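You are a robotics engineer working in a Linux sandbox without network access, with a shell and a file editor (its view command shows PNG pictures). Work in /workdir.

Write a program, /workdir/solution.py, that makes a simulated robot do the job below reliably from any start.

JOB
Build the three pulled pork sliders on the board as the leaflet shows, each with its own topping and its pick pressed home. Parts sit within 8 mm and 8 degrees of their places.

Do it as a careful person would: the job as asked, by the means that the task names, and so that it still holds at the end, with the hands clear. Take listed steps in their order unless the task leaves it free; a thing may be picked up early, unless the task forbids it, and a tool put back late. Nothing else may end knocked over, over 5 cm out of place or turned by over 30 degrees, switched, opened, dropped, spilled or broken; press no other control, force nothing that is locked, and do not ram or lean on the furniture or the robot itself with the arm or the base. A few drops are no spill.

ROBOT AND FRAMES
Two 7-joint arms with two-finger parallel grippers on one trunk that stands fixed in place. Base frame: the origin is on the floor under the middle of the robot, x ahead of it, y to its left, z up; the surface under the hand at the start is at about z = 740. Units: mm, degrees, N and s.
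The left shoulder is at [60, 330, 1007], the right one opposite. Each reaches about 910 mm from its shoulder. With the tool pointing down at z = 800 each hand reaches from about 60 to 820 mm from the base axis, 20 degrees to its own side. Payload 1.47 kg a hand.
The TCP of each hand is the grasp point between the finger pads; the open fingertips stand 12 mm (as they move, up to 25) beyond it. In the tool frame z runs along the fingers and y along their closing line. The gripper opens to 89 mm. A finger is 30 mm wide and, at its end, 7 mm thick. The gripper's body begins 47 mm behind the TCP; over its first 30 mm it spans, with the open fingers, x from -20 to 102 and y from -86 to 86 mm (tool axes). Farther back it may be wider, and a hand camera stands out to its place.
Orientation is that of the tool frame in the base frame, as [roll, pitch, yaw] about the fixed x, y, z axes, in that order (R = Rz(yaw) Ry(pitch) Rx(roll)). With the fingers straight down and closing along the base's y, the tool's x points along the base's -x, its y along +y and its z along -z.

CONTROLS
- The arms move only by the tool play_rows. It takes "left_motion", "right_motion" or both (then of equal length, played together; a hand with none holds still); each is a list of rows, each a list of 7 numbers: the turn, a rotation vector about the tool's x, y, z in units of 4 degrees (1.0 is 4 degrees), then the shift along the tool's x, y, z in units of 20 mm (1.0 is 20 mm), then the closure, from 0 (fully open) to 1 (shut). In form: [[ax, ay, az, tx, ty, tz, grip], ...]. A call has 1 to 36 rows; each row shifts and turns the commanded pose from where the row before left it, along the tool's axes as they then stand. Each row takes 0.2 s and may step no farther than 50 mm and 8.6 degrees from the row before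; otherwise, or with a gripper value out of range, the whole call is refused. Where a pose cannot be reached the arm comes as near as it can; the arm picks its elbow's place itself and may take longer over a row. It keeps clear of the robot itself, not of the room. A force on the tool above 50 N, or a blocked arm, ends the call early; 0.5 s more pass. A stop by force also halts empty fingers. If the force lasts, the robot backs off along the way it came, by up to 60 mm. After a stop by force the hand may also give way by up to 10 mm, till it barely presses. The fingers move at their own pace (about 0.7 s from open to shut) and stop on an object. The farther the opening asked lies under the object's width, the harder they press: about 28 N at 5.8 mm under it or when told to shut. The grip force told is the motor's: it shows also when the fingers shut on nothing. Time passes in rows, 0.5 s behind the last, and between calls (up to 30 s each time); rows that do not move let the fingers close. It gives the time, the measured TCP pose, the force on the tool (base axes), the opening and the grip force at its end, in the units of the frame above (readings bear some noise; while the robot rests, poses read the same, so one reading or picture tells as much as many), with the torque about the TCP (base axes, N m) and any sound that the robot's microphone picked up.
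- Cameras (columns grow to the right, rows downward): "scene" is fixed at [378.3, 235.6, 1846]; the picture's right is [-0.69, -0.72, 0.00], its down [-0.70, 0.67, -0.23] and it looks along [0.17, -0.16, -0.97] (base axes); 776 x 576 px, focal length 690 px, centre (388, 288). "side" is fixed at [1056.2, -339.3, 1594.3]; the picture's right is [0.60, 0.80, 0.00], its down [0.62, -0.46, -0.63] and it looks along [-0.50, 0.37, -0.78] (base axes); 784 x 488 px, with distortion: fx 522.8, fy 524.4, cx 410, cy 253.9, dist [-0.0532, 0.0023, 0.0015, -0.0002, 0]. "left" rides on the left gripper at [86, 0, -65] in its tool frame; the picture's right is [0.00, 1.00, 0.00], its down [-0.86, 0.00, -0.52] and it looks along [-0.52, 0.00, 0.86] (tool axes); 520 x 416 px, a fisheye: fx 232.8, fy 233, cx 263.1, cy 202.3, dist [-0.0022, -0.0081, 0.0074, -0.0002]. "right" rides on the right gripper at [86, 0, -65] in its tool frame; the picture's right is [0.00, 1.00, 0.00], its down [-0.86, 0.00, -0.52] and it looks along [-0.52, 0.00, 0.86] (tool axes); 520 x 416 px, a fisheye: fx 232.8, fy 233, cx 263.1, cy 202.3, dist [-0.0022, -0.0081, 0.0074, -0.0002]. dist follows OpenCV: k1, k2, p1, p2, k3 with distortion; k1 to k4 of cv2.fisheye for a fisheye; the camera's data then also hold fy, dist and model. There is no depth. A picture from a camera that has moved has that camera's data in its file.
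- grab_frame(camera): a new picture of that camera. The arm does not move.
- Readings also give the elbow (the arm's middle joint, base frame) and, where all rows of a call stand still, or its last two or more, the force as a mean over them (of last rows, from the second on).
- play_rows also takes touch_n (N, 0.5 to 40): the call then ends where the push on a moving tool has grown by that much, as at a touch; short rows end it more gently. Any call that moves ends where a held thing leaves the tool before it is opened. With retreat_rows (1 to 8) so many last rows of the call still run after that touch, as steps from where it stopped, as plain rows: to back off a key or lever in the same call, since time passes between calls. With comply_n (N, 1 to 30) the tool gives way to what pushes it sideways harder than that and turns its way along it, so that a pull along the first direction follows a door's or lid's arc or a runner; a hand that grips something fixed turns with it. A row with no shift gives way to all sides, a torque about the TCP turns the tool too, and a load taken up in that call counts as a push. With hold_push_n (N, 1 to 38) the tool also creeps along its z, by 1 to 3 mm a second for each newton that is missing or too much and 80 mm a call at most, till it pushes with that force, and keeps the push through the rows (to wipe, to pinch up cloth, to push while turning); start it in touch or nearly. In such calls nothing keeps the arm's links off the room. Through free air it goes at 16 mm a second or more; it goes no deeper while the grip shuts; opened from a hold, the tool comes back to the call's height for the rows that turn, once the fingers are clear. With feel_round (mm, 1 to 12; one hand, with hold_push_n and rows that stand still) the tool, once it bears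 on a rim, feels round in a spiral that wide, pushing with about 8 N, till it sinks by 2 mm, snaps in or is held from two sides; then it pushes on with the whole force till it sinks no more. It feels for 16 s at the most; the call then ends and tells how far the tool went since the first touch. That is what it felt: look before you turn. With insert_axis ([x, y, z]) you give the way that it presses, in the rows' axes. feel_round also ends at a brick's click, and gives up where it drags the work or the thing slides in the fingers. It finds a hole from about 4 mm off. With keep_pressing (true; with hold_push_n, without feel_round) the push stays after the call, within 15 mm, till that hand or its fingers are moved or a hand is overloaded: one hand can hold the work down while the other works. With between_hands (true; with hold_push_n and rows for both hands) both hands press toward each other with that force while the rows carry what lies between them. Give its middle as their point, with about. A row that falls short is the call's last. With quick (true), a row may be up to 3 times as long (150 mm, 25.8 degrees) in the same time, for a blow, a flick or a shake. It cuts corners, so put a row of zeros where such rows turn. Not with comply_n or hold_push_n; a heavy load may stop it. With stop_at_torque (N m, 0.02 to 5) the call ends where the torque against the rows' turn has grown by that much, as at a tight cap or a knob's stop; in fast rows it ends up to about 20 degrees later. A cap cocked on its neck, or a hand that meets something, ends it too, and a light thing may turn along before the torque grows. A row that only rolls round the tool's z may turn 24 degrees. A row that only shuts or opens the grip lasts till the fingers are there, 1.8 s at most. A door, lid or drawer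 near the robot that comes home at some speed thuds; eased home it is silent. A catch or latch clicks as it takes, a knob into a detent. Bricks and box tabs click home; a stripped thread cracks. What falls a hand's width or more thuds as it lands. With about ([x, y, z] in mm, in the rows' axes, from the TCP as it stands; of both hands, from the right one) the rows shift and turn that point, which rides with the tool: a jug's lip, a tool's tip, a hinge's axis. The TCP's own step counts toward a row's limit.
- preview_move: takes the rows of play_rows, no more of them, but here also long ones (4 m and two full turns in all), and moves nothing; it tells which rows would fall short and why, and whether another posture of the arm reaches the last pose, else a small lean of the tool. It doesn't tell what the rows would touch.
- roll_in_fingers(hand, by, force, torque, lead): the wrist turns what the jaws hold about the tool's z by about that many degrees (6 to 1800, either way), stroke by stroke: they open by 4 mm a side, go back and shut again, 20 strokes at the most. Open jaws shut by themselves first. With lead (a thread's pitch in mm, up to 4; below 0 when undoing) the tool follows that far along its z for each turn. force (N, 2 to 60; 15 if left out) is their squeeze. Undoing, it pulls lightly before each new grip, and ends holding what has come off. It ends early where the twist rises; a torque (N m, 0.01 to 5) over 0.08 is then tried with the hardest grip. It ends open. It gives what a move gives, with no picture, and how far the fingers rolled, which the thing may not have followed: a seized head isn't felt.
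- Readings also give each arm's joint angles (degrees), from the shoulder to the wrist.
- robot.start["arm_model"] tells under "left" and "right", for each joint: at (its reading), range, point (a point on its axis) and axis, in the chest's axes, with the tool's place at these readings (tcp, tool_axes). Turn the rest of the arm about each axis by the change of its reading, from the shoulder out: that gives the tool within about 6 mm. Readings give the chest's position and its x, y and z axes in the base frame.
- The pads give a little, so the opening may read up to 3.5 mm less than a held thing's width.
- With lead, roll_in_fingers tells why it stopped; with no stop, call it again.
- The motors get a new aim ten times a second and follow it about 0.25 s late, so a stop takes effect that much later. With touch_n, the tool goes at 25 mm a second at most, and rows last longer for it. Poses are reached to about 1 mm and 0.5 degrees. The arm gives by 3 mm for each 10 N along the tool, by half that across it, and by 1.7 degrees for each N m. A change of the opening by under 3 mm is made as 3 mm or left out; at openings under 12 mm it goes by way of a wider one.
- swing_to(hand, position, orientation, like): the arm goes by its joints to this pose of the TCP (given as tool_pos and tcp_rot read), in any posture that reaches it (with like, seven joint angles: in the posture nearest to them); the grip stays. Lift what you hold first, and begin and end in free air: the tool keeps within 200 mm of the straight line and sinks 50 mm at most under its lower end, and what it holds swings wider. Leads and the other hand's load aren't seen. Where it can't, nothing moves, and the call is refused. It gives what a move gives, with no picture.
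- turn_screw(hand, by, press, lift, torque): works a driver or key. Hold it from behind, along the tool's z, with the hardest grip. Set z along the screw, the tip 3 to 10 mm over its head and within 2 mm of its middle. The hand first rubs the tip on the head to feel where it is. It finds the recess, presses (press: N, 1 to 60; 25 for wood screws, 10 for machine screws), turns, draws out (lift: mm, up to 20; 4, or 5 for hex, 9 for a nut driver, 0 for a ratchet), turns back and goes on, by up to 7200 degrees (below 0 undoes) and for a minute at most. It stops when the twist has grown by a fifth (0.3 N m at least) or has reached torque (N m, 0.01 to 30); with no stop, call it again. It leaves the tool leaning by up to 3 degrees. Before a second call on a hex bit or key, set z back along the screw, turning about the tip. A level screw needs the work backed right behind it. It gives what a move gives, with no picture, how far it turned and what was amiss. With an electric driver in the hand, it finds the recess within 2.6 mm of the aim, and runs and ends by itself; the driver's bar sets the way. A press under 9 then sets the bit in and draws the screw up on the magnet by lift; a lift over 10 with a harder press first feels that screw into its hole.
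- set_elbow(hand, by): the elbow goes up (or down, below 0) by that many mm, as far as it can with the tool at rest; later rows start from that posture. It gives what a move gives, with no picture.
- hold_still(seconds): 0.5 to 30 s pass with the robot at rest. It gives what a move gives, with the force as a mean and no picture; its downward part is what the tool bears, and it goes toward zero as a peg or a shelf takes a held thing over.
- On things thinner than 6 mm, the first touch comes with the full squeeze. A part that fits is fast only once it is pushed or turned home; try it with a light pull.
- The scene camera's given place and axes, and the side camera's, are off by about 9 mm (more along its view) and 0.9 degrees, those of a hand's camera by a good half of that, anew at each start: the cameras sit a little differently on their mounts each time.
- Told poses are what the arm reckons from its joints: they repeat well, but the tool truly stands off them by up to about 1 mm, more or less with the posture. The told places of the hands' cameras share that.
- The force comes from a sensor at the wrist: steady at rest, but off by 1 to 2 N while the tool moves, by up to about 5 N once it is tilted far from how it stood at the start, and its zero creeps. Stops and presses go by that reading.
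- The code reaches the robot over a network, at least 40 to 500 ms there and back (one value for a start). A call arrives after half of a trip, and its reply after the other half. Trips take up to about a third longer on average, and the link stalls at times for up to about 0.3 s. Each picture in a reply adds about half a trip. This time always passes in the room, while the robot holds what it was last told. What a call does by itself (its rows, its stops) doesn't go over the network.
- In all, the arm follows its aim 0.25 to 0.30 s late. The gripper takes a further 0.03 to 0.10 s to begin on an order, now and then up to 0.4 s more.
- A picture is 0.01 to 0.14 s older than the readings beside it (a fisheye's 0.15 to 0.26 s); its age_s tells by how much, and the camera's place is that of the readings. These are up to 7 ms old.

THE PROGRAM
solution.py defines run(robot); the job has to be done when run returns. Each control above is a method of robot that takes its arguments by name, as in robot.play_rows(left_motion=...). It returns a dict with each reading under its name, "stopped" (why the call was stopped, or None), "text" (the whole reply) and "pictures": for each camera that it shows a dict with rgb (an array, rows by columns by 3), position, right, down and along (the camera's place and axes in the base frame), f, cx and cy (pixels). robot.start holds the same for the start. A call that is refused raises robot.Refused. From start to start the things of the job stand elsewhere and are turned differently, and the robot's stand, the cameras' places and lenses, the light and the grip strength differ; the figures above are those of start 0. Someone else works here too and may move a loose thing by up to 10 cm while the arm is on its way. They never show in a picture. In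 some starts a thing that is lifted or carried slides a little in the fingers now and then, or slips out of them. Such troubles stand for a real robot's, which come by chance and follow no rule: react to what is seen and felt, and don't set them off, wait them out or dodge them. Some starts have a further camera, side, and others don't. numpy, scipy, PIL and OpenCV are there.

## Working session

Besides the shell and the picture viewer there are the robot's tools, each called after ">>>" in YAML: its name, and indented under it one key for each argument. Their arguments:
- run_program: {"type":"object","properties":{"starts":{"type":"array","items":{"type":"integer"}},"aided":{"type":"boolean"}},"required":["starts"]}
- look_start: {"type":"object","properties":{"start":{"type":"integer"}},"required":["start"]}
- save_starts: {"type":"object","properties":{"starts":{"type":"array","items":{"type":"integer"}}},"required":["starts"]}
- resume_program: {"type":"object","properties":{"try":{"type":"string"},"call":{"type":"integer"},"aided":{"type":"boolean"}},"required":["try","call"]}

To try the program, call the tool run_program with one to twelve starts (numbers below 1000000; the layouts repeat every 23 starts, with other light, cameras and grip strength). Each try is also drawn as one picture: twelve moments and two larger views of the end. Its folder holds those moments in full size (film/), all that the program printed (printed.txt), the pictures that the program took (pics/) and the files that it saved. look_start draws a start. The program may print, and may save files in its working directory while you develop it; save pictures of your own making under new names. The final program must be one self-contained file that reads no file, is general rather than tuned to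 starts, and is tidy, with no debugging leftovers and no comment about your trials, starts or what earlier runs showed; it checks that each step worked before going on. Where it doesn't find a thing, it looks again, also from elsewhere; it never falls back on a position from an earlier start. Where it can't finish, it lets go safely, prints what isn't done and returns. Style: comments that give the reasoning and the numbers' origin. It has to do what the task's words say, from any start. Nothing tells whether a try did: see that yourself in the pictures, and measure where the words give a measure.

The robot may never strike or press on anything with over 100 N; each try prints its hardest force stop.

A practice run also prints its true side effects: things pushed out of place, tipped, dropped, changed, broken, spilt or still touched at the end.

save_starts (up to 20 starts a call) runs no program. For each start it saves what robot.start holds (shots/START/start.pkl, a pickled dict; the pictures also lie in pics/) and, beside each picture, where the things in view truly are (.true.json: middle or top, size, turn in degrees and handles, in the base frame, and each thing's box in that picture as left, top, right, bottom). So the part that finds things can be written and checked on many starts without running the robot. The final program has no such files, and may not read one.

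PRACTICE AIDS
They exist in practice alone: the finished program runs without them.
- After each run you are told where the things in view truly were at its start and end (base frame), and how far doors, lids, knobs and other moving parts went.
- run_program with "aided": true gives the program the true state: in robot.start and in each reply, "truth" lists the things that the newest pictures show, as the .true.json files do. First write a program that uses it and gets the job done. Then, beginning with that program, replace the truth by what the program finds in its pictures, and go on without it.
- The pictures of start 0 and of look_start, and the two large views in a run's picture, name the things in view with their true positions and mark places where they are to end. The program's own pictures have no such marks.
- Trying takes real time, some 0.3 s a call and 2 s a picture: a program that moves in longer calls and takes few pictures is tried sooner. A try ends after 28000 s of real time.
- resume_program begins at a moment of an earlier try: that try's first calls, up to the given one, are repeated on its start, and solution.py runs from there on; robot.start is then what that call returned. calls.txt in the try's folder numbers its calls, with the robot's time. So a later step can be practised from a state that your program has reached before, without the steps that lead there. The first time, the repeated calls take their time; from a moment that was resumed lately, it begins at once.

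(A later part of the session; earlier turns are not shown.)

```bash
cd /workdir; ls; ls w; wc -l w/*.py; cat mk.sh; cat w/solB.py
```

```text
mk.sh
pics
runs
shots
solution.py
start0
w
a.png
col.pkl
col.py
e1.py
e2.py
e3.py
e4.py
e5.py
e6.py
e7.py
harness.py
leaf3.png
leaf4.png
leafs.png
lib.py
m0.png
m1.png
m2.png
mont.py
sol.py
solA.py
solB.py
t1.py
t2.py
t3.py
t4.py
t5.py
tl.py
v1.py
v2.py
v3.py
v4.py
vis.py
    46 w/col.py
    17 w/e1.py
    16 w/e2.py
    53 w/e3.py
    21 w/e4.py
     9 w/e5.py
   113 w/e6.py
    24 w/e7.py
    46 w/harness.py
    58 w/lib.py
     9 w/mont.py
   748 w/sol.py
   748 w/solA.py
   750 w/solB.py
    21 w/t1.py
    31 w/t2.py
    13 w/t3.py
    24 w/t4.py
    48 w/t5.py
    32 w/tl.py
    10 w/v1.py
    20 w/v2.py
    13 w/v3.py
    16 w/v4.py
   237 w/vis.py
  3123 total
#!/bin/bash
cat w/sol.py w/harness.py > solution.py
"""Builds three pulled pork sliders on the board, layer by layer as the leaflet shows."""

from collections import namedtuple

import cv2
import numpy as np
from scipy.optimize import least_squares
from scipy.spatial.transform import Rotation

UP = np.array([0.0, 0.0, 1.0])
TABLE_Z, TRAY_Z, BOARD_Z = 740.0, 744.0, 758.0
WORK_AREA = (280, 880, -640, 700)
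BOARD_HALF = np.array([145.0, 58.0])
RING_RADIUS, RING_PITCH = 33.3, 88.0
WOOD = (0.44, 0.56)

Part = namedtuple("Part", "name radius height squeeze hue outline")
BOTTOM = Part("bun bottom", 29, 16, 51.0, (0.37, 0.55), ((27.0, 2), (27.6, 16)))
PORK = Part("pulled pork", 27, 18, 51.4, (0.51, 0.42), ((26.7, 0), (26.7, 16)))
COLESLAW = Part("coleslaw", 25, 10, 46.2, (0.23, 0.43), ((24.3, 0), (24.3, 10)))
PICKLE = Part("pickle", 24, 10, 42.0, (0.21, 0.86), ((22.5, 0), (22.5, 10)))
ONION = Part("onion", 25, 10, 47.0, (0.36, 0.08), ((24.3, 0), (24.3, 10)))
TOP = Part("bun top", 29, 27, 51.0, (0.58, 0.86), ((28.3, 2), (28.3, 8), (26, 15), (19, 22), (8, 26.5)))
HEAD = ((4.8, 46), (5.9, 49), (5.9, 56), (4.3, 60))
YELLOW = Part("yellow pick", 7, 60, 0, (0.39, 1.42), HEAD)
GREEN = Part("green pick", 7, 60, 0, (-0.36, 0.73), HEAD)
PURPLE = Part("purple pick", 7, 60, 0, (0.60, -0.48), HEAD)
LAYERS = [(BOTTOM,) * 3, (PORK,) * 3, (COLESLAW, PICKLE, ONION), (TOP,) * 3]
PICKS = (YELLOW, GREEN, PURPLE)
PARTS = (BOTTOM, PORK, COLESLAW, PICKLE, ONION, TOP) + PICKS
PICK_REST_Z = 747.0
PICK_DEPTH = 21.0

TILT = 30.0
TRAVEL_Z = 915.0
CAMERA_IN_TOOL = np.array([86.0, 0.0, -65.0])
FULL_GAP = 89.0


class Trouble(Exception):
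    """A step went wrong in a way that a fresh attempt may mend."""


def unit(degrees):
    angle = np.radians(degrees)
    return np.stack([np.cos(angle), np.sin(angle), np.zeros_like(angle)], -1)


def apart(a, b):
    return np.linalg.norm(np.asarray(a)[..., :2] - np.asarray(b)[..., :2], axis=-1)


def at_height(point, z):
    return np.array([point[0], point[1], z])


# ---------------------------------------------------------------- seeing

class View:
    def __init__(self, picture, mount=np.zeros(6)):
        self.picture = picture
        self.set_mount(mount)
        rgb = cv2.GaussianBlur(picture["rgb"].astype(np.float32), (0, 0), 0.6)
        red, green, blue = np.log(rgb + 6).transpose(2, 0, 1)
        colour = np.dstack([(red + green + blue) / 3, red - green, green - blue])
        lit = colour[::4, ::4][rgb[::4, ::4].mean(2) > 24]
        warmth = lit[:, 1] + lit[:, 2]
        table = np.median(lit[warmth <= np.percentile(warmth, 12)], 0)
        for _ in range(4):
            table = np.median(lit[np.linalg.norm(lit[:, 1:] - table[1:], axis=1) < 0.08], 0)
        self.colour = colour - table

    def set_mount(self, mount):
        told = np.array([self.picture[key] for key in ("right", "down", "along")], float)
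        self.position = np.array(self.picture["position"], float) + mount[:3] @ told
        self.axes = Rotation.from_rotvec(mount[3:], degrees=True).as_matrix() @ told

    def project(self, points):
        lens = self.picture
        x, y, z = np.moveaxis((points - self.position) @ self.axes.T, -1, 0)
        if lens.get("model") == "fisheye":
            off_axis = np.hypot(x, y) + 1e-9
            angle = np.arctan2(off_axis, z)
            scale = angle * np.polyval([*lens["dist"][3::-1], 1], angle ** 2) / off_axis
        else:
            scale = 1 / np.maximum(z, 1e-3)
        return np.stack([lens["cx"] + lens["f"] * x * scale,
                         lens["cy"] + lens.get("fy", lens["f"]) * y * scale], -1)

    def sample(self, points):
        pixels = self.project(points).astype(np.float32)
        colour = cv2.remap(self.colour, pixels.reshape(-1, pixels.shape[-2], 2), None,
                           cv2.INTER_LINEAR, borderValue=(np.nan,) * 3)
        return colour.reshape(*pixels.shape[:-1], 3)

    def across(self, points, normals, offsets):
        lines = points[:, None] + offsets[:, None] * normals[:, None]
        side = np.cross(normals, UP)[:, None]
        return np.mean([self.sample(lines + k * side) for k in (-1.2, -0.4, 0.4, 1.2)], 0)

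    def onto(self, points, z):
        ray = points - self.position
        return self.position + ray * ((z - self.position[2]) / ray[..., 2])[..., None]


def likeness(colour, hue, spread=(0.08, 0.13)):
    return np.nan_to_num(np.exp(-0.5 * (((colour[..., -2:] - hue) / spread) ** 2).sum(-1)))


def grid(area, z, step):
    x, y = np.meshgrid(np.arange(area[0], area[1], step), np.arange(area[2], area[3], step), indexing="ij")
    return np.dstack([x, y, np.full(x.shape, z)])


def square(centre, half):
    return (centre[0] - half, centre[0] + half + 0.01, centre[1] - half, centre[1] + half + 0.01)


def peak(score, offsets):
    score = np.nan_to_num(score, nan=-9)
    i = score[:, 1:-1].argmax(1) + 1
    before, top, after = (score[np.arange(len(i)), i + k] for k in (-1, 0, 1))
    real = (top >= np.maximum(before, after)) & (np.minimum(before, after) > -9)
    shift = 0.5 * (before - after) / np.minimum(before - 2 * top + after, -1e-9)
    return offsets[i] + np.clip(shift, -1, 1) * (offsets[1] - offsets[0]), np.where(real, top, 0)


def ring_centres(board):
    return at_height(board, BOARD_Z) + np.outer([-1, 0, 1], unit(board[2])) * RING_PITCH


def spot_board(view):
    points = grid(WORK_AREA, BOARD_Z, 5)
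    wood = likeness(view.sample(points), WOOD, (0.12, 0.2)).astype(np.float32)
    offsets = grid(square((0, 0), 170), 0, 5)
    best, board = 0.35, None
    for yaw in range(0, 180, 4):
        beyond = (np.abs(offsets @ unit(np.array([yaw, yaw + 90])).T) - BOARD_5).max(-1)
        inner, outer = beyond < 0, (beyond > 0) & (beyond < 20)
        kernel = (inner / inner.sum() - outer / outer.sum()).astype(np.float32)
        score = cv2.filter2D(wood, -1, kernel, borderType=cv2.BORDER_CONSTANT)
        if score.max() > best:
            best = score.max()
            board = np.array([*points[np.unravel_index(score.argmax(), score.shape)][:2], yaw], float)
    return board


def fit_board(view, board):
    for reach in (16, 6, 3):
        points, normals = [], []
        for turn, (out, length) in zip(range(0, 360, 90), [BOARD_HALF, BOARD_HALF[::-1]] * 2):
            normal, along = unit(board[2] + turn), unit(board[2] + turn + 90)
            edge = at_height(board, BOARD_Z) + out * normal
            if (view.position - edge) @ normal > 0:
                edge[2] = TABLE_Z
            points += [edge + s * along for s in np.linspace(16 - length, length - 16, 24)]
            normals += [normal] * 24
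        points, normals = np.array(points), np.array(normals)
        offsets = np.arange(-reach - 3, reach + 3.1, 0.5)
        colour = view.across(points, normals, offsets)
        warmth = colour[..., 1] + colour[..., 2]
        at, drop = peak(warmth[:, 3:-9] - warmth[:, 9:-3], offsets[6:-6])
        index = np.rint((at - offsets[0]) / 0.5).astype(int)
        inside, outside = (colour[np.arange(len(at)), index + k] for k in (-6, 6))
        keep = (drop > 0.3) & (likeness(outside, (0, 0), (0.15, 0.2)) > 0.4) & (likeness(inside, WOOD, (0.15, 0.2)) > 0.4)
        lever = np.radians(np.cross(points - at_height(board, 0), normals)[:, 2])
        design = np.c_[normals[:, :2], lever, np.ones(len(at))]
        fit = least_squares(lambda d: np.r_[(design @ d - at)[keep], d * [0.02, 0.02, 0.02, 1]],
                            np.zeros(4), loss="cauchy", f_scale=reach / 6)
        board = board + fit.x[:3]
    per_side = (keep & (np.abs(design @ fit.x - at) < 1.2)).reshape(2, 2, 24).sum((0, 2))
    return board if per_side.min() >= 12 else None


def calibrate(views, boards):
    normals = np.tile(unit(np.arange(0, 360, 7.5)), (3, 1))
    ring = np.repeat(np.arange(3), len(normals) // 3)
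    offsets = np.arange(-6, 6.1, 0.5)
    sightings = []
    for view, board in zip(views, boards):
        points = ring_centres(board)[ring] + RING_RADIUS * normals
        light = view.across(points, normals, offsets)[..., 0]
        at, depth = peak((light[:, :-8] + light[:, 8:]) / 2 - light[:, 4:-4], offsets[4:-4])
        rays = (points + at[:, None] * normals - view.position) @ view.axes.T
        sightings.append((view, rays[depth > 0.05], ring[depth > 0.05]))

    def misses(unknown):
        out = []
        for view, rays, which in sightings:
            view.set_mount(unknown[:6])
            points = view.onto(view.position + rays @ view.axes, BOARD_Z)
            out.append(apart(points, ring_centres(unknown[6:])[which]) - RING_RADIUS)
        return np.concatenate(out)

    prior = np.array([0.4, 0.4, 0.4, 4, 4, 4])
    fit = least_squares(lambda u: np.r_[misses(u), u[:6] * prior], [0] * 6 + list(boards[-1]), loss="soft_l1")
    miss = np.abs(misses(fit.x))
    if len(miss) < 60 * len(views) or np.percentile(miss, 90) > 1.5:
        raise Trouble("the board's rings do not agree between the pictures")
    return fit.x[:6], fit.x[6:]


Fix = namedtuple("Fix", "foot swell support")
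SPOKES = unit(np.arange(0, 360, 7.5))


def outline(view, part, foot):
    z = foot[2] + part.outline[-1][1]
    circles = np.array([view.onto(foot + height * UP + radius * SPOKES, z) for radius, height in part.outline])
    return circles[(circles * SPOKES).sum(-1).argmax(0), np.arange(len(SPOKES))]


def eye_level(part):
    widest = max(radius for radius, _ in part.outline)
    return max(height for radius, height in part.outline if radius == widest)


def measure(view, part, foot, reach):
    foot = np.array(foot, float)
    band = int(min(5, round(part.radius / 2)))
    kernel = np.r_[-np.linspace(0.4, 1.6, band), 0, np.linspace(1.6, 0.4, band)] / band
    design = np.c_[SPOKES[:, :2], np.ones(len(SPOKES))]
    for reach, core_size in ((reach, 0.55), (2, 0.8), (1, 0.85)):
        points = outline(view, part, foot)
        middle = points.mean(0)
        core = view.sample(middle + np.linspace(0.25, core_size, 10)[:, None, None] * (points - middle)).reshape(-1, 3)
        core = core[likeness(core, part.hue, (0.3, 0.45)) > 0.5]
        if len(core) < 200:
            return None
        weight = np.linalg.inv(np.cov(core.T) + np.diag([0.15, 0.025, 0.035]) ** 2)
        limit = np.ceil(1.5 * reach) + 3 + band / 2
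        offsets = np.arange(-limit, limit + 0.1, 0.5)
        change = view.across(points, SPOKES, offsets) - core.mean(0)
        windows = np.lib.stride_tricks.sliding_window_view(change, 2 * band + 1, axis=1)
        outside = windows[..., band + 2:].mean(-1)
        direction = outside @ weight
        contrast = (direction * outside).sum(-1)
        share = np.einsum("ijk,ijkl->ijl", direction, windows) / (contrast[..., None] + 1e-9)
        edge = np.nan_to_num(np.clip(share, 0, 1) @ kernel * contrast / (contrast + 5))
        offsets = offsets[band:-band]
        span = np.arange(-reach, reach + 0.1)
        trials = np.stack(np.meshgrid(span, span, np.arange(-2, 2.1) * part.radius / 25), -1).reshape(-1, 3)
        index = np.rint((trials @ design.T - offsets[0]) / 0.5).astype(int)
        best = trials[edge[np.arange(len(SPOKES)), index].sum(1).argmax()]
        at, strength = peak(np.where(np.abs(offsets - (design @ best)[:, None]) <= 2.6, edge, np.nan), offsets)
        keep = strength > 0.2
        fit = least_squares(lambda d: np.r_[(design @ d - at)[keep], 0.2 * (d - best)], best, loss="cauchy", f_scale=0.7)
        foot[:2] += (view.onto(middle + [*fit.x[:2], 0], foot[2] + eye_level(part))
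                     - view.onto(middle, foot[2] + eye_level(part)))[:2]
    support = (keep & (np.abs(design @ fit.x - at) < 1.5)).mean()
    if support < 0.35 or name_colour(np.median(core, 0)) is not part:
        return None
    return Fix(foot, fit.x[2], support)

def hue_spread(part):
    return 0.05 + 0.05 * np.abs(part.hue) * [1, 2] * (2 if part in PICKS else 1)


def name_colour(colour):
    scores = [likeness(colour, part.hue, hue_spread(part)) for part in PARTS]
    return PARTS[int(np.argmax(scores))] if max(scores) > 0.1 else None


def spot(view, part, area, base):
    step = 2 if part.radius > 10 else 1.5
    radius = max(r for r, _ in part.outline)
    points = grid(area, base + eye_level(part), step)
    colour = np.nan_to_num(view.sample(points))
    size = int(radius * 1.1 / step) | 1
    score = likeness(cv2.blur(colour, (size, size)), part.hue, hue_spread(part))
    if score.max() < 0.3:
        return []
    colour = cv2.GaussianBlur(colour, (0, 0), 0.8) * np.float32([0.5, 2, 1.5])
    rim = 0
    for spoke in SPOKES[::3]:
        inner, outer = (np.roll(colour, -np.rint(spoke[:2] * r / step).astype(int), (0, 1)) for r in (radius - 3, radius + 3))
        rim = rim + np.minimum(np.linalg.norm(inner - outer, axis=2) / 0.25, 1) / len(SPOKES[::3])
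    score = (np.sqrt(score) * rim ** 2).astype(np.float32)
    tops = (score > 0.35) & (score == cv2.dilate(score, np.ones((size | 7, size | 7), np.uint8)))
    found = []
    for point in points[tops][np.argsort(-score[tops])][:8]:
        fix = measure(view, part, at_height(point, base), max(3, part.radius // 5))
        if fix and fix.support > 0.5 and all(apart(fix.foot, other) > part.radius for other in found):
            found.append(fix.foot)
    return found


def triangulate(part, sightings):
    rays = [(view.position, view.onto(foot + eye_level(part) * UP, view.position[2] - 1) - view.position)
            for view, foot in sightings]
    design = np.vstack([np.c_[np.eye(2), ray[:2]] for _, ray in rays])
    target = np.concatenate([origin[:2] + ray[:2] * origin[2] for origin, ray in rays])
    point = np.linalg.lstsq(design, target, rcond=None)[0]
    return point - eye_level(part) * UP, np.abs(design @ point - target).max()


def find_hole(view, foot):
    points = grid(square(foot, 12), foot[2] + TOP.height, 0.25)
    light = np.nan_to_num(view.sample(points)[..., 0])
    dark = cv2.GaussianBlur(light, (0, 0), 16) - cv2.GaussianBlur(light, (0, 0), 4)
    darkest = points[np.unravel_index(dark.argmax(), dark.shape)]
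    if dark.max() < 0.12 or apart(darkest, foot) > 7:
        return None
    weight = np.maximum(dark - dark.max() / 2, 0) * (apart(points, darkest) < 4)
    return np.average(points.reshape(-1, 3), 0, weight.ravel())


# ---------------------------------------------------------------- moving
< truncated lines 378-494 >
...AVEL_Z)
        twisted = np.abs(self.joints[[2, 4]]).max() > 70
        if not twisted and self.move(target, heading, tilt):
            return
        self.rise(980)
        if not (self.swing(at_height(target, max(target[2], 980)), heading, tilt) and self.move(target)):
            raise Trouble("the %s hand does not get to %s" % (self.side, target.round()))

    def park(self):
        if not self.parked:
            heading = 25 * self.outward
            self.travel(self.shoulder + 480 * unit(heading) + 980 * UP, heading)
            self.parked = True

    def set_gap(self, gap):
        self.asked_gap = gap
        for _ in range(3):
            self.play([[0] * 6])
            if not self.stopped:
                break

    def look(self):
        picture = self.robot.grab_frame(camera=self.side)["pictures"][self.side]
        return View(picture, np.zeros(6) if self.mount is None else self.mount)

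    def look_down(self, point, z=TRAVEL_Z, short=0):
        heading = self.azimuth(point)
        target = point - tool_axes(heading) @ CAMERA_IN_TOOL - short * unit(heading)
        self.travel(at_height(target, z), heading)
        return self.look()


# ---------------------------------------------------------------- the job

class Job:
    def __init__(self, robot):
        self.robot = robot
        self.hands = [Hand(robot, "left"), Hand(robot, "right")]
        self.board = None
        self.stacks = [[], [], []]
        self.loose = []

    def site(self, index):
        level = BOARD_Z + sum(part.height for part in self.stacks[index] if part not in PICKS)
        return at_height(ring_centres(self.board)[index], level)

    def take_hand(self, *points):
        def strain(hand):
            reach = apart(np.array(points), hand.shoulder)
            return max(reach.max() - 770, 380 - reach.min(), 0), reach[0]
        hand = min(self.hands, key=strain)
        self.clear_for(hand)
        return hand

    def clear_for(self, hand):
        for other in self.hands:
            if other is not hand:
                other.park()

    def surveys(self):
        self.clear_for(None)
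        yield View(self.robot.grab_frame(camera="scene")["pictures"]["scene"])
        for x, y in ((540, 0), (560, -260), (560, 300), (700, 0), (660, -450), (660, 500), (420, 80), (480, -520), (480, 560)):
            point = np.array([x, y, TABLE_Z])
            yield self.take_hand(point).look_down(point, 990)

    # -- board

    def track_board(self, view):
        board = fit_board(view, self.board)
        if board is None:
            board = spot_board(view)
            board = None if board is None else fit_board(view, board)
        if board is None:
            raise Trouble("the board is not seen")
        board[2] = self.board[2] + (board[2] - self.board[2] + 90) % 180 - 90
        self.board = board
        return board

    def find_board(self):
        for view in self.surveys():
            board = spot_board(view)
            if board is None:
                continue
            self.board = board - [0, 0, 180]
            if not self.loose:
                self.note(view, PARTS, WORK_AREA)
            try:
                for hand in self.hands[::-1]:
                    self.calibrate_hand(hand)
                return
            except Trouble as trouble:
                print("looking again:", trouble)
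        raise Trouble("the board was not found")

    def calibrate_hand(self, hand):
        self.clear_for(hand)
        hand.mount = None
        views, boards = [], []
        self.track_board(hand.look_down(at_height(self.board, BOARD_Z), 960, 20))
        for ring, turn, tilt, distance in ((0, 0, TILT, 200), (2, 0, TILT, 200), (1, 0, 50, 230), (1, -40, TILT, 250), (1, 40, TILT, 250)):
            point = ring_centres(self.board)[ring]
            heading = hand.azimuth(point) + turn
            camera = point - distance * tool_axes(heading, tilt - TILT)[:, 2] - 20 * unit(heading)
            target = camera - tool_axes(heading, tilt) @ CAMERA_IN_TOOL
            if hand.swing(target, heading, tilt) if turn else hand.move(target, heading, tilt):
                views.append(hand.look())
                boards.append(self.track_board(views[-1]))
        if len(views) < 3:
            raise Trouble("too few views of the board")
        hand.mount, self.board = calibrate(views, boards)
        hand.rise(980)
        hand.swing(at_height(hand.position, 980), hand.azimuth(hand.position))

    # -- loose parts

    def note(self, view, parts, area):
        for part in parts:
            base = PICK_REST_Z if part in PICKS else TRAY_Z
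            for foot in spot(view, part, area, base):
                seen_at = foot + eye_level(part) * UP
                built = [self.site(i) for i in range(3) if part in self.stacks[i]]
                if any(apart(view.onto(seen_at, z), site) < 25 for site in built for z in (BOARD_Z + 16, site[2], site[2] + 35)):
                    continue
                self.forget(part, foot)
                self.loose.append((part, foot))

    def forget(self, part, foot):
        self.loose = [(kind, other) for kind, other in self.loose if kind is not part or apart(other, foot) > 40]

    def candidates(self, part, near):
        def listed():
            while True:
                feet = [foot for kind, foot in self.loose if kind is part]
                if not feet:
                    return
                foot = min(feet, key=lambda foot: apart(foot, near))
                self.forget(part, foot)
                yield foot
        yield from listed()
        for view in self.surveys():
            self.note(view, [part], WORK_AREA)
            yield from listed()

    def obstacles(self, but=None):
        things = [(*foot[:2], part.radius, foot[2] + part.height) for part, foot in self.loose]
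        for index, stack in enumerate(self.stacks):
            site = self.site(index)
            if stack and (but is None or apart(site, but) > 30):
                things.append((*site[:2], BOTTOM.radius, site[2]))
                if stack[-1] in PICKS:
                    things.append((*site[:2], 9, site[2] + stack[-1].height - PICK_DEPTH))
        return np.array(things).reshape(-1, 4)

    def grasp_pose(self, part, foot, heading):
        corner = foot + (39 if part in PICKS else 1.5) * UP - (4 if part in PICKS else 3) * unit(heading)
        return corner - tool_axes(heading) @ [-15, 0, fingertip(max(part.squeeze, 14))]

    def opening(self, part):
        return 2 * part.radius + (20 if part in PICKS else 14)

    def choose_heading(self, hand, part, foot, avoid=()):
        things = self.obstacles(foot)

        def merit(turn):
            heading = hand.azimuth(foot) + turn
            points = self.grasp_pose(part, foot, heading) + underside(self.opening(part)) @ tool_axes(heading).T
            room = np.maximum(apart(points[:, None], things) - things[:, 2], points[:, None, 2] - things[:, 3])
            tried = any(abs(heading - other) < 20 for other in avoid)
            return room.min(initial=6) - abs(turn) / 30 - 8 * tried
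        return hand.azimuth(foot) + max(range(-75, 76, 15), key=merit)

    def fetch(self, part, site, blocked):
        for guess in self.candidates(part, site):
            hand = self.take_hand(guess, site)
            hand.asked_gap = self.opening(part)
            for _ in range(3):
                above = hand.look_down(guess, short=20)
                self.note(above, PARTS, square(guess, 170))
                feet = [foot for kind, foot in self.loose if kind is part and apart(foot, guess) < 150]
                if not feet:
                    break
                foot = min(feet, key=lambda foot: apart(foot, guess))
                self.forget(part, foot)
                moved, guess = apart(foot, guess) > 30, foot
                if moved:
                    continue
                heading = self.choose_heading(hand, part, foot, blocked)
                hover = self.grasp_pose(part, foot, heading) + (32 if part in PICKS else part.height + 20) * UP
                hand.travel(at_height(hover, TRAVEL_Z), heading)
                if not hand.move(hover):
                    raise Trouble("cannot reach over the " + part.name)
                close = hand.look()
                fix = measure(close, part, foot, max(3, part.radius // 4))
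                if fix is None:
                    continue
                point, miss = triangulate(part, [(above, foot), (close, fix.foot)])
                print("  found", part.name, point.round(1), "miss %.1f swell %.1f support %.2f" % (miss, fix.swell, fix.support))
                if miss > 2.5 or abs(point[2] - foot[2]) > 8:
                    continue
                self.grasp(hand, part, fix.foot, heading, blocked)
                return hand, hand.axes.T @ (fix.foot - hand.position)
        raise Trouble("no %s is found" % part.name)

    def grasp(self, hand, part, foot, heading, blocked):
        if not hand.move(self.grasp_pose(part, foot, heading), heading, TILT, step=4, touch_n=4):
            blocked.append(heading)
            self.loose.append((part, foot))
            raise Trouble("the fingers met something beside the " + part.name)
        hand.set_gap(part.squeeze)
        if not hand.holds():
            self.loose.append((part, foot))
            raise Trouble("the fingers missed the " + part.name)

    def carry(self, hand, part, held, foot, heading):
        things = self.obstacles()
        shape = np.vstack([underside(hand.gap), held + part.radius * SPOKES[::4] @ hand.axes])
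        target = foot - tool_axes(heading) @ held
        height = max(hand.position[2] + 25, target[2], 783 - (hand.axes @ held)[2])
        poses = [(hand.position, hand.axes)] + hand.route(at_height(target, hand.position[2]), heading, step=25)
        heights = []
        for position, axes in poses:
            points = at_height(position, 0) + shape @ axes.T
            near = apart(points[:, None], things) < things[:, 2] + 25
            height = (things[:, 3] + 10 - points[:, None, 2])[near].max(initial=height)
            heights.append(height)
        heights = heights[1:] + heights[-1:]
        if not hand.follow([(at_height(position, z), axes) for (position, axes), z in zip(poses, heights)]) or not hand.holds():
            raise Trouble("the %s did not get to its place" % part.name)

    def place(self, hand, part, held, index):
        heading = self.choose_heading(hand, part, self.site(index))
        self.carry(hand, part, held, self.site(index) + 12 * UP - 62 * unit(heading), heading)
        view = hand.look()
        self.track_board(view)
        fix = measure(view, part, hand.position + hand.axes @ held, 8)
        if fix is not None:
            print("  held", (hand.axes.T @ (fix.foot - hand.position) - held).round(1), "swell %.1f support %.2f" % fix[1:], hand.gap, hand.grip_force)
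            held = hand.axes.T @ (fix.foot - hand.position)
        target = self.site(index) + 1.5 * UP - hand.axes @ held
        if not hand.move(at_height(target, hand.position[2]), step=25) or not hand.move(target + 8 * UP, step=15):
            raise Trouble("the %s did not get to its place" % part.name)
        hand.move(target, step=2, touch_n=4)
        hand.set_gap(self.opening(part) - 2)

    def seat(self, part, index, blocked):
        hand, held = self.fetch(part, self.site(index), blocked)
        self.place(hand, part, held, index)
        view = hand.look_down(self.site(index), short=10)
        self.track_board(view)
        fix = measure(view, part, self.site(index), 10)
        if fix is None:
            raise Trouble("the %s is not on its place" % part.name)
        print("  placed", part.name, (fix.foot - self.site(index)).round(1), "swell %.1f support %.2f" % fix[1:])
        if apart(fix.foot, self.site(index)) > 4:
            raise Trouble("the %s sits askew" % part.name)

    def pin(self, part, index, blocked):
        hand, held = self.fetch(part, self.site(index), blocked)
        hand.move(hand.position + 26 * UP, step=6)
        heading = self.choose_heading(hand, part, self.site(index) - PICK_DEPTH * UP)
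        self.carry(hand, part, held, self.site(index) + 12 * UP - 35 * unit(heading), heading)
        view = hand.look()
        self.track_board(view)
        fix = measure(view, TOP, self.site(index) - TOP.height * UP, 8)
        hole = fix and find_hole(view, fix.foot)
        if hole is None:
            raise Trouble("the bun's hole is not seen")
        held[1] = 0
        for ahead, aside in ((0, 0), (3, 0), (-3, 0), (0, 3), (0, -3)):
            target = hole + ahead * unit(heading) + aside * unit(heading + 90) - hand.axes @ held
            hand.move(at_height(target, hand.position[2]), step=20)
            hand.move(target + 4 * UP, step=10)
            hand.move(target - 8 * UP, step=1, touch_n=2.5)
            print("  poke", hole.round(1), ahead, aside, (target - hand.position).round(1), hand.force)
            if target[2] - hand.position[2] > 6:
                break
            hand.move(hand.position + 6 * UP)
        else:
            raise Trouble("the %s does not find the hole" % part.name)
        hand.move(target - (PICK_DEPTH - 3) * UP, step=2, touch_n=4)
        rest = hand.force[2]
        for _ in range(14):
            hand.play([[0, 0, 0, *hand.axes.T @ -UP / 20]] + [[0] * 6] * 2)
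            if hand.heard or hand.force[2] - rest > 14:
                break
        print("  pressed", hand.heard, hand.force, rest, (target - hand.position).round(1))
        home = bool(hand.heard)
        hand.set_gap(self.opening(part))
        view = hand.look_down(self.site(index), short=10)
        fix = measure(view, part, hole - PICK_DEPTH * UP, 4)
        if not home or fix is None:
            raise Trouble("the %s is not home" % part.name)

    def attempt(self, part, index):
        blocked = []
        for _ in range(4):
            try:
                (self.pin if part in PICKS else self.seat)(part, index, blocked)
                self.stacks[index].append(part)
                return
            except Trouble as trouble:
                print("trying again:", trouble)
                for hand in self.hands:
                    if not hand.parked:
                        hand.set_gap(self.opening(part))
                        hand.rise(TRAVEL_Z)
        raise Trouble("the %s of slider %d could not be placed" % (part.name, index + 1))

    def build(self):
        for hand in self.hands:
            heading = 25 * hand.outward
            hand.swing(hand.shoulder + 480 * unit(heading) + 1000 * UP, heading)
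        self.find_board()
        for layer in LAYERS + [PICKS]:
            for index, part in enumerate(layer):
                self.attempt(part, index)


def run(robot):
    job = Job(robot)
    try:
        job.build()
    except Trouble as trouble:
        print("Not done:", trouble)
    job.clear_for(None)
```

```bash
cd /workdir; cat w/harness.py; cat w/tl.py; cat w/t3.py; cat w/t5.py; ls runs
```

```text
# ---- development harness
import pickle as _pickle, builtins as _b, traceback as _tb
_run = run
class _Spy:
    def __init__(s, r):
        s.r = r; s.start = r.start; s.Refused = r.Refused; s.data = []; s.last = r.start; s.n = 0; s.known = [dict(t) for t in r.start.get('truth', [])]
    def __getattr__(s, name):
        def call(**k):
            s.n += 1
            try: rep = getattr(s.r, name)(**k)
            except s.Refused as e: print('   !! refused', name, str(e)[:200]); raise
            if name == 'grab_frame':
                (cam, p), = rep['pictures'].items(); p = dict(p); p['rgb'] = cv2.imencode('.png', p['rgb'])[1]
                import sys; f = sys._getframe(1); tag = []
                while f and len(tag) < 4: tag.append(f.f_code.co_name); f = f.f_back
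                h = [h for h in _job[0].hands if h.side == cam]
                s.data.append(dict(tag=tag, n=s.n, cam=cam, pic=p, truth=rep.get('truth', []), mount=h[0].mount if h else None, board=_job[0].board, stacks=[[q.name for q in st] for st in _job[0].stacks],
                                   state=dict(position=h[0].position, axes=h[0].axes, gap=h[0].gap, force=h[0].grip_force) if h else None))
                for t in rep.get('truth', []):
                    same = [k for k in s.known if k['name'] == t['name']]
                    d = [np.linalg.norm(np.subtract(k['centre'], t['centre'])) for k in same]
                    if not d or min(d) > 2.5:
                        inhand = h and h[0].holds() and np.linalg.norm(t['centre'] - h[0].position) < 60
                        if d: print('   ~', 'held' if inhand else 'AT', t['name'], t['centre'], 'tilt', t['tilt'], 'pic', len(s.data) - 1)
                        if not inhand: s.known.append(t)
            elif name != 'preview_move':
                s.last = rep
                for l in rep['text'].split('\n'):
                    if (':' not in l[:22] or l.startswith('heard')) and 'allow' not in l: print('   >>', l[:150])
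            return rep
        return call
_job = []; _spy = []
_init = Job.__init__
def _init2(self, robot): _job.append(self); _init(self, robot)
Job.__init__ = _init2
def print(*a): _b.print('%3d %5.0f' % (_spy[0].n, _spy[0].last.get('t', 0)), *a)
def run(robot):
    np.set_printoptions(precision=1, suppress=True, linewidth=200)
    _spy.append(_Spy(robot))
    try: _run(_spy[0])
    finally:
        _pickle.dump(_spy[0].data, open('data.pkl', 'wb'))
        print('mounts', [None if h.mount is None else [round(float(x), 2) for x in h.mount] for h in _job[0].hands])
        for i in range(30): _b.print('.')
import json,glob,pickle,numpy as np,cv2
np.set_printoptions(precision=1,suppress=True,linewidth=200)
def load(png):
    c=json.load(open(png[:-4]+'.json')); c={k:(np.array(v) if isinstance(v,list) else v) for k,v in c.items()}
    c['rgb']=cv2.imread(png)[...,::-1].copy(); return c
def things(s):
    th={}
    for f in glob.glob(f'/workdir/shots/{s}/pics/*.true.json'):
        for t in json.load(open(f))['things']: th[(t['name'],tuple(t['centre']))]=t
    return list(th.values())
def project(c,P):
    d=np.asarray(P,float)-c['position']; x,y,z=d@c['right'],d@c['down'],d@c['along']
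    if c.get('model')=='fisheye':
        r=np.hypot(x,y)+1e-9; th=np.arctan2(r,z); k=c['dist']; t2=th*th
        s=th*(1+t2*(k[0]+t2*(k[1]+t2*(k[2]+t2*k[3]))))/r
    else: s=1/z
    return np.stack([c['cx']+c['f']*x*s,c['cy']+c.get('fy',c['f'])*y*s],-1)
def rect(c,centre,z,half=(160,160),res=1.,yaw=0):
    a=np.arange(-half[0],half[0],res); b=np.arange(-half[1],half[1],res)
    A,B=np.meshgrid(a,-b); t=np.radians(yaw)
    P=np.stack([centre[0]+A*np.cos(t)-B*np.sin(t),centre[1]+A*np.sin(t)+B*np.cos(t),A*0+z],-1)
    return cv2.remap(c['rgb'],project(c,P).astype(np.float32),None,cv2.INTER_CUBIC)
def dataset(run):
    D=pickle.load(open(f'/workdir/runs/{run}/data.pkl','rb'))
    for d in D: d['pic']['rgb']=cv2.imdecode(d['pic']['rgb'],1)
    return D
def sheet(ims,cols,out='/workdir/w/a.png',sc=1):
    ims=[cv2.resize(i,None,fx=sc,fy=sc,interpolation=cv2.INTER_AREA if sc<1 else cv2.INTER_CUBIC) for i in ims]
    H=max(i.shape[0] for i in ims);W=max(i.shape[1] for i in ims)
    ims=[cv2.copyMakeBorder(i,0,H-i.shape[0],0,W-i.shape[1],0) for i in ims]
    while len(ims)%cols: ims.append(ims[0]*0)
    cv2.imwrite(out,np.vstack([np.hstack(ims[i:i+cols]) for i in range(0,len(ims),cols)])[...,::-1])
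import sys; sys.path.insert(0,'/workdir/w')
from tl import load,things,dataset,sheet
from sol import *
import time,json
np.set_printoptions(precision=0,suppress=True,linewidth=200)
for s in range(23):
    v=View(load(f'/workdir/shots/{s}/pics/000_scene.png')); T=json.load(open(f'/workdir/shots/{s}/pics/000_scene.true.json'))['things']; t0=time.time(); msg=[]
    for p in PARTS:
        F=spot(v,p,WORK_AREA,747 if p in PICKS else 744); tr=[t['centre'] for t in T if t['name'].startswith(p.name)]
        miss=[t for t in tr if not any(apart(f,t)<40 for f in F)]; false=[f for f in F if not any(apart(f,t)<40 for t in tr)]
        if miss: msg.append(f'MISS {p.name} {len(miss)}')
        if false: msg.append(f'false {p.name} {false}')
    print(s,'%.1fs'%(time.time()-t0),*msg)
import sys; sys.path.insert(0,'/workdir/w')
from tl import dataset,sheet
import sol, importlib, pickle, os, numpy as np
from sol import *
np.set_printoptions(precision=2,suppress=True,linewidth=200)
def part_of(n,m=sol): return next((p for p in m.PARTS if n.startswith(p.name)),None)
def cases(runs):
    for r in runs:
        D=dataset(r)[:110]
        for cam in ('left','right'):
            ms=[d.get('mount') for d in D if d['cam']==cam and d.get('mount') is not None]; m=ms[-1] if ms else np.zeros(6); obs=[]
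            for i,d in enumerate(D):
                if d['cam']!=cam: continue
                v=None; tcp=np.array(d['state'].get('position',d['state'].get('tool_pos')))
                for t in d['truth']:
                    p=part_of(t['name'])
                    if p is None or t['tilt']>3: continue
                    c=np.array([*t['centre'][:2],t['foot_top_z'][0]]); dd=c+[0,0,t['size'][2]]-d['pic']['position']
                    if np.hypot(*dd[:2])>-dd[2]*0.5 or (dd@d['pic']['down']>-dd[2]*.1 and abs(dd@d['pic']['right'])>12): continue
                    if any(u is not t and np.hypot(*(np.subtract(u['centre'],c)[:2]))<45 and u['centre'][2]>t['centre'][2] and u['size'][0]>20 for u in d['truth']): continue
                    held=np.linalg.norm(tcp-t['centre'])<28
                    v=v or View(d['pic'],m); obs.append([r,i,v,t['name'],c,'held' if held else 'stack' if c[2]>750 else 'tray'])
            fit=[]
            for _,i,v,n,c,k in obs:
                p=part_of(n); f=measure(v,p,c,3) if k!='held' and p is not PORK else None
                if f and f.support>.9: e=eye_level(p)*UP; fit.append((v,v.axes@(f.foot+e-v.position),c+e))
            def res(x):
                o=[]
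                for v,ray,c in fit: v.set_mount(x); o.append((v.onto(v.position+ray@v.axes,c[2])-c)[:2])
                return np.r_[np.ravel(o),(x-m)*[.2,.2,.2,2,2,2]]
            x=least_squares(res,m,loss='soft_l1').x
            for o in obs: o[2].set_mount(x); yield o
def score(mod,C,verbose=False):
    rng=np.random.default_rng(0); out={}
    for r,i,v,n,c,k in C:
        p=part_of(n,mod); f=mod.measure(v,p,c+np.r_[rng.uniform(-1,1,2)*p.radius/5,0],int(max(3,p.radius/3.5)))
        e=[np.nan]*4 if f is None else [*(v.axes[:2]@(f.foot-c)),f.swell,f.support]
        if verbose and not np.hypot(*e[:2])<2.5: print('   ',r,i,n,k,np.array(e))
        out.setdefault((p.name,k),[]).append(e)
    return {k:np.array(v) for k,v in sorted(out.items())}
def show(*S):
    for k in S[0]:
        print('%-12s %-5s %3d'%(*k,len(S[0][k])),*['| no %d bias %4.1f sd %.2f %.2f swell %4.1f %.1f sup %.2f %.2f'%(np.isnan(s[k][:,0]).sum(),np.nanmean(s[k][:,1]),*np.nanstd(s[k][:,:2],0),np.nanmean(s[k][:,2]),np.nanstd(s[k][:,2]),np.nanmean(s[k][:,3]),np.nanmin(s[k][:,3])) for s in S])
if __name__=='__main__':
    import warnings; warnings.simplefilter('ignore')
    C=list(cases(['011_start0','011_start4','009_start2','009_start10']))
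    import solB
    a=score(sol,C); b=score(solB,C,True); show(b)
003_start0
004_start0
005_start0
006_start0
007_start0
008_start0
009_start10
009_start2
009_start4
009_start8
010_start0
011_start0
011_start4
```

```bash
cd /workdir; sed -n 275,430p w/solB.py
```

```text
    for spoke in SPOKES[::3]:
        inner, outer = (np.roll(colour, -np.rint(spoke[:2] * r / step).astype(int), (0, 1)) for r in (radius - 3, radius + 3))
        rim = rim + np.minimum(np.linalg.norm(inner - outer, axis=2) / 0.25, 1) / len(SPOKES[::3])
    score = (np.sqrt(score) * rim ** 2).astype(np.float32)
    tops = (score > 0.35) & (score == cv2.dilate(score, np.ones((size | 7, size | 7), np.uint8)))
    found = []
    for point in points[tops][np.argsort(-score[tops])][:8]:
        fix = measure(view, part, at_height(point, base), max(3, part.radius // 5))
        if fix and fix.support > 0.5 and all(apart(fix.foot, other) > part.radius for other in found):
            found.append(fix.foot)
    return found


def triangulate(part, sightings):
    rays = [(view.position, view.onto(foot + eye_level(part) * UP, view.position[2] - 1) - view.position)
            for view, foot in sightings]
    design = np.vstack([np.c_[np.eye(2), ray[:2]] for _, ray in rays])
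    target = np.concatenate([origin[:2] + ray[:2] * origin[2] for origin, ray in rays])
    point = np.linalg.lstsq(design, target, rcond=None)[0]
    return point - eye_level(part) * UP, np.abs(design @ point - target).max()


def find_hole(view, foot):
    points = grid(square(foot, 12), foot[2] + TOP.height, 0.25)
    light = np.nan_to_num(view.sample(points)[..., 0])
    dark = cv2.GaussianBlur(light, (0, 0), 16) - cv2.GaussianBlur(light, (0, 0), 4)
    darkest = points[np.unravel_index(dark.argmax(), dark.shape)]
    if dark.max() < 0.12 or apart(darkest, foot) > 7:
        return None
    weight = np.maximum(dark - dark.max() / 2, 0) * (apart(points, darkest) < 4)
    return np.average(points.reshape(-1, 3), 0, weight.ravel())


# ---------------------------------------------------------------- moving

def tool_axes(heading, tilt=TILT):
    ahead, lean = unit(heading), np.radians(tilt)
    x = np.cos(lean) * ahead + np.sin(lean) * UP
    z = np.sin(lean) * ahead - np.cos(lean) * UP
    return np.column_stack([x, np.cross(z, x), z])


def fingertip(gap):
    return np.interp(gap, [0, 18, 49, 58, 71, 89], [25, 25.5, 23.3, 21.9, 18.7, 12.7])


def underside(gap):
    tip = fingertip(gap)
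    finger = [(0, tip), (7, tip), (13, tip - 18), (22, -18), (42, -40)]
    points = [(x, side * (gap / 2 + out), z) for x in (-15, 0, 15) for side in (-1, 1) for out, z in finger]
    points += [(-20, y, -47) for y in np.linspace(-86, 86, 15)]
    points += [(-58, y, z) for y in (-22, -7, 7, 22) for z in (-80, -95, -110, -130)]
    return np.array(points)


class Hand:
    def __init__(self, robot, side):
        self.robot, self.side = robot, side
        self.outward = 1 if side == "left" else -1
        self.shoulder = np.array([60.0, 330.0 * self.outward, 0.0])
        self.mount = None
        self.asked_gap = FULL_GAP
        self.parked = False
        self.read(robot.start)

    def read(self, reply):
        self.position = np.array(reply[self.side + "_tool_pos"], float)
        self.axes = Rotation.from_euler("xyz", reply[self.side + "_tcp_rot"], degrees=True).as_matrix()
        self.heading = np.degrees(np.arctan2(self.axes[0, 1], -self.axes[1, 1]))
        self.tilt = np.degrees(np.arctan2(self.axes[:, 2] @ unit(self.heading), -self.axes[2, 2]))
        self.joints = np.array(reply[self.side + "_joint angles"], float)
        self.force = np.array(reply[self.side + "_wrist_force"], float)
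        self.gap = reply[self.side + "_finger_gap"]
        self.grip_force = reply[self.side + "_finger_force"]
        self.stopped = reply["stopped"]
        self.heard = str(reply.get("heard") or "")

    def azimuth(self, point):
        return np.degrees(np.arctan2(*(point - self.shoulder)[1::-1]))

    def holds(self):
        return self.grip_force > 0.5 and self.gap > 5

    def play(self, steps, **options):
        rows = [[*map(float, step), 1 - self.asked_gap / FULL_GAP] for step in steps]
        self.parked = False
        for first in range(0, len(rows), 36):
            self.read(self.robot.play_rows(**{self.side + "_motion": rows[first:first + 36]}, **options))
            if self.stopped:
                break

    def route(self, target, heading, tilt=TILT, step=40):
        start, end = ([apart(p, self.shoulder), self.azimuth(p), p[2], h, t]
                      for p, h, t in ((self.position, self.heading, self.tilt), (target, heading, tilt)))
        change = np.subtract(end, start)
        length = np.linalg.norm([change[0], np.radians(change[1]) * max(start[0], end[0]), change[2]])
        count = int(np.ceil(max(length / step, np.hypot(*change[3:]) / 7.5, 1)))
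        return [(self.shoulder + reach * unit(azimuth) + z * UP, tool_axes(h, t))
                for reach, azimuth, z, h, t in np.linspace(start, end, count + 1)[1:]]

    def follow(self, poses, **options):
        steps, (position, axes) = [], (self.position, self.axes)
        for next_position, next_axes in poses:
            count = int(np.linalg.norm(next_position - position) // 45) + 1
            shift = axes.T @ (next_position - position) / count
            steps += [[0, 0, 0, *shift / 20]] * (count - 1)
            steps.append([*Rotation.from_matrix(axes.T @ next_axes).as_rotvec(degrees=True) / 4, *shift / 20])
            position, axes = next_position, next_axes
        self.play(steps + [[0] * 6], **options)
        turn = Rotation.from_matrix(axes.T @ self.axes).magnitude()
        return not self.stopped and np.linalg.norm(self.position - position) < 3 and turn < np.radians(3)

    def move(self, target, heading=None, tilt=None, step=40, **options):
        heading = self.heading if heading is None else heading
        tilt = self.tilt if tilt is None else tilt
        return self.follow(self.route(target, heading, tilt, step), **options)

    def rise(self, z):
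        for _ in range(3):
            if self.position[2] > z - 3 or self.move(at_height(self.position, z)):
                return
        if self.position[2] < z - 15:
            raise Trouble("the %s hand cannot rise" % self.side)

    def posture(self, position, axes):
        model = self.robot.start["arm_model"][self.side]
        chest = np.array(self.robot.start["chest position"])

        def miss(joints):
            turn, shift = np.eye(3), chest
            for point, axis, angle in zip(np.array(model["point"]), np.array(model["axis"]), joints - model["at"]):
                joint = Rotation.from_rotvec(axis * angle, degrees=True).as_matrix()
                turn, shift = turn @ joint, shift + turn @ (point - joint @ point)
            twist = Rotation.from_matrix(turn @ np.transpose(model["tool_axes"]) @ axes.T).as_rotvec()
            return np.r_[turn @ model["tcp"] + shift - position, 300 * twist, 0.05 * joints[2]]

        return least_squares(miss, [0, 30, 0, 100, 0, 20, 0], bounds=np.transpose(model["range"])).x

    def swing(self, position, heading, tilt=TILT):
        axes = tool_axes(heading, tilt)
        self.parked = False
        try:
            self.read(self.robot.swing_to(
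                hand=self.side, position=position.tolist(), like=self.posture(position, axes).tolist(),
                orientation=Rotation.from_matrix(axes).as_euler("xyz", degrees=True).tolist()))
        except self.robot.Refused:
            return False
        return np.linalg.norm(self.position - position) < 3

    def travel(self, target, heading, tilt=TILT):
        self.rise(TRAVEL_Z)
        twisted = np.abs(self.joints[[2, 4]]).max() > 70
        if not twisted and self.move(target, heading, tilt):
            return
        self.rise(980)
        if not (self.swing(at_height(target, max(target[2], 980)), heading, tilt) and self.move(target)):
```

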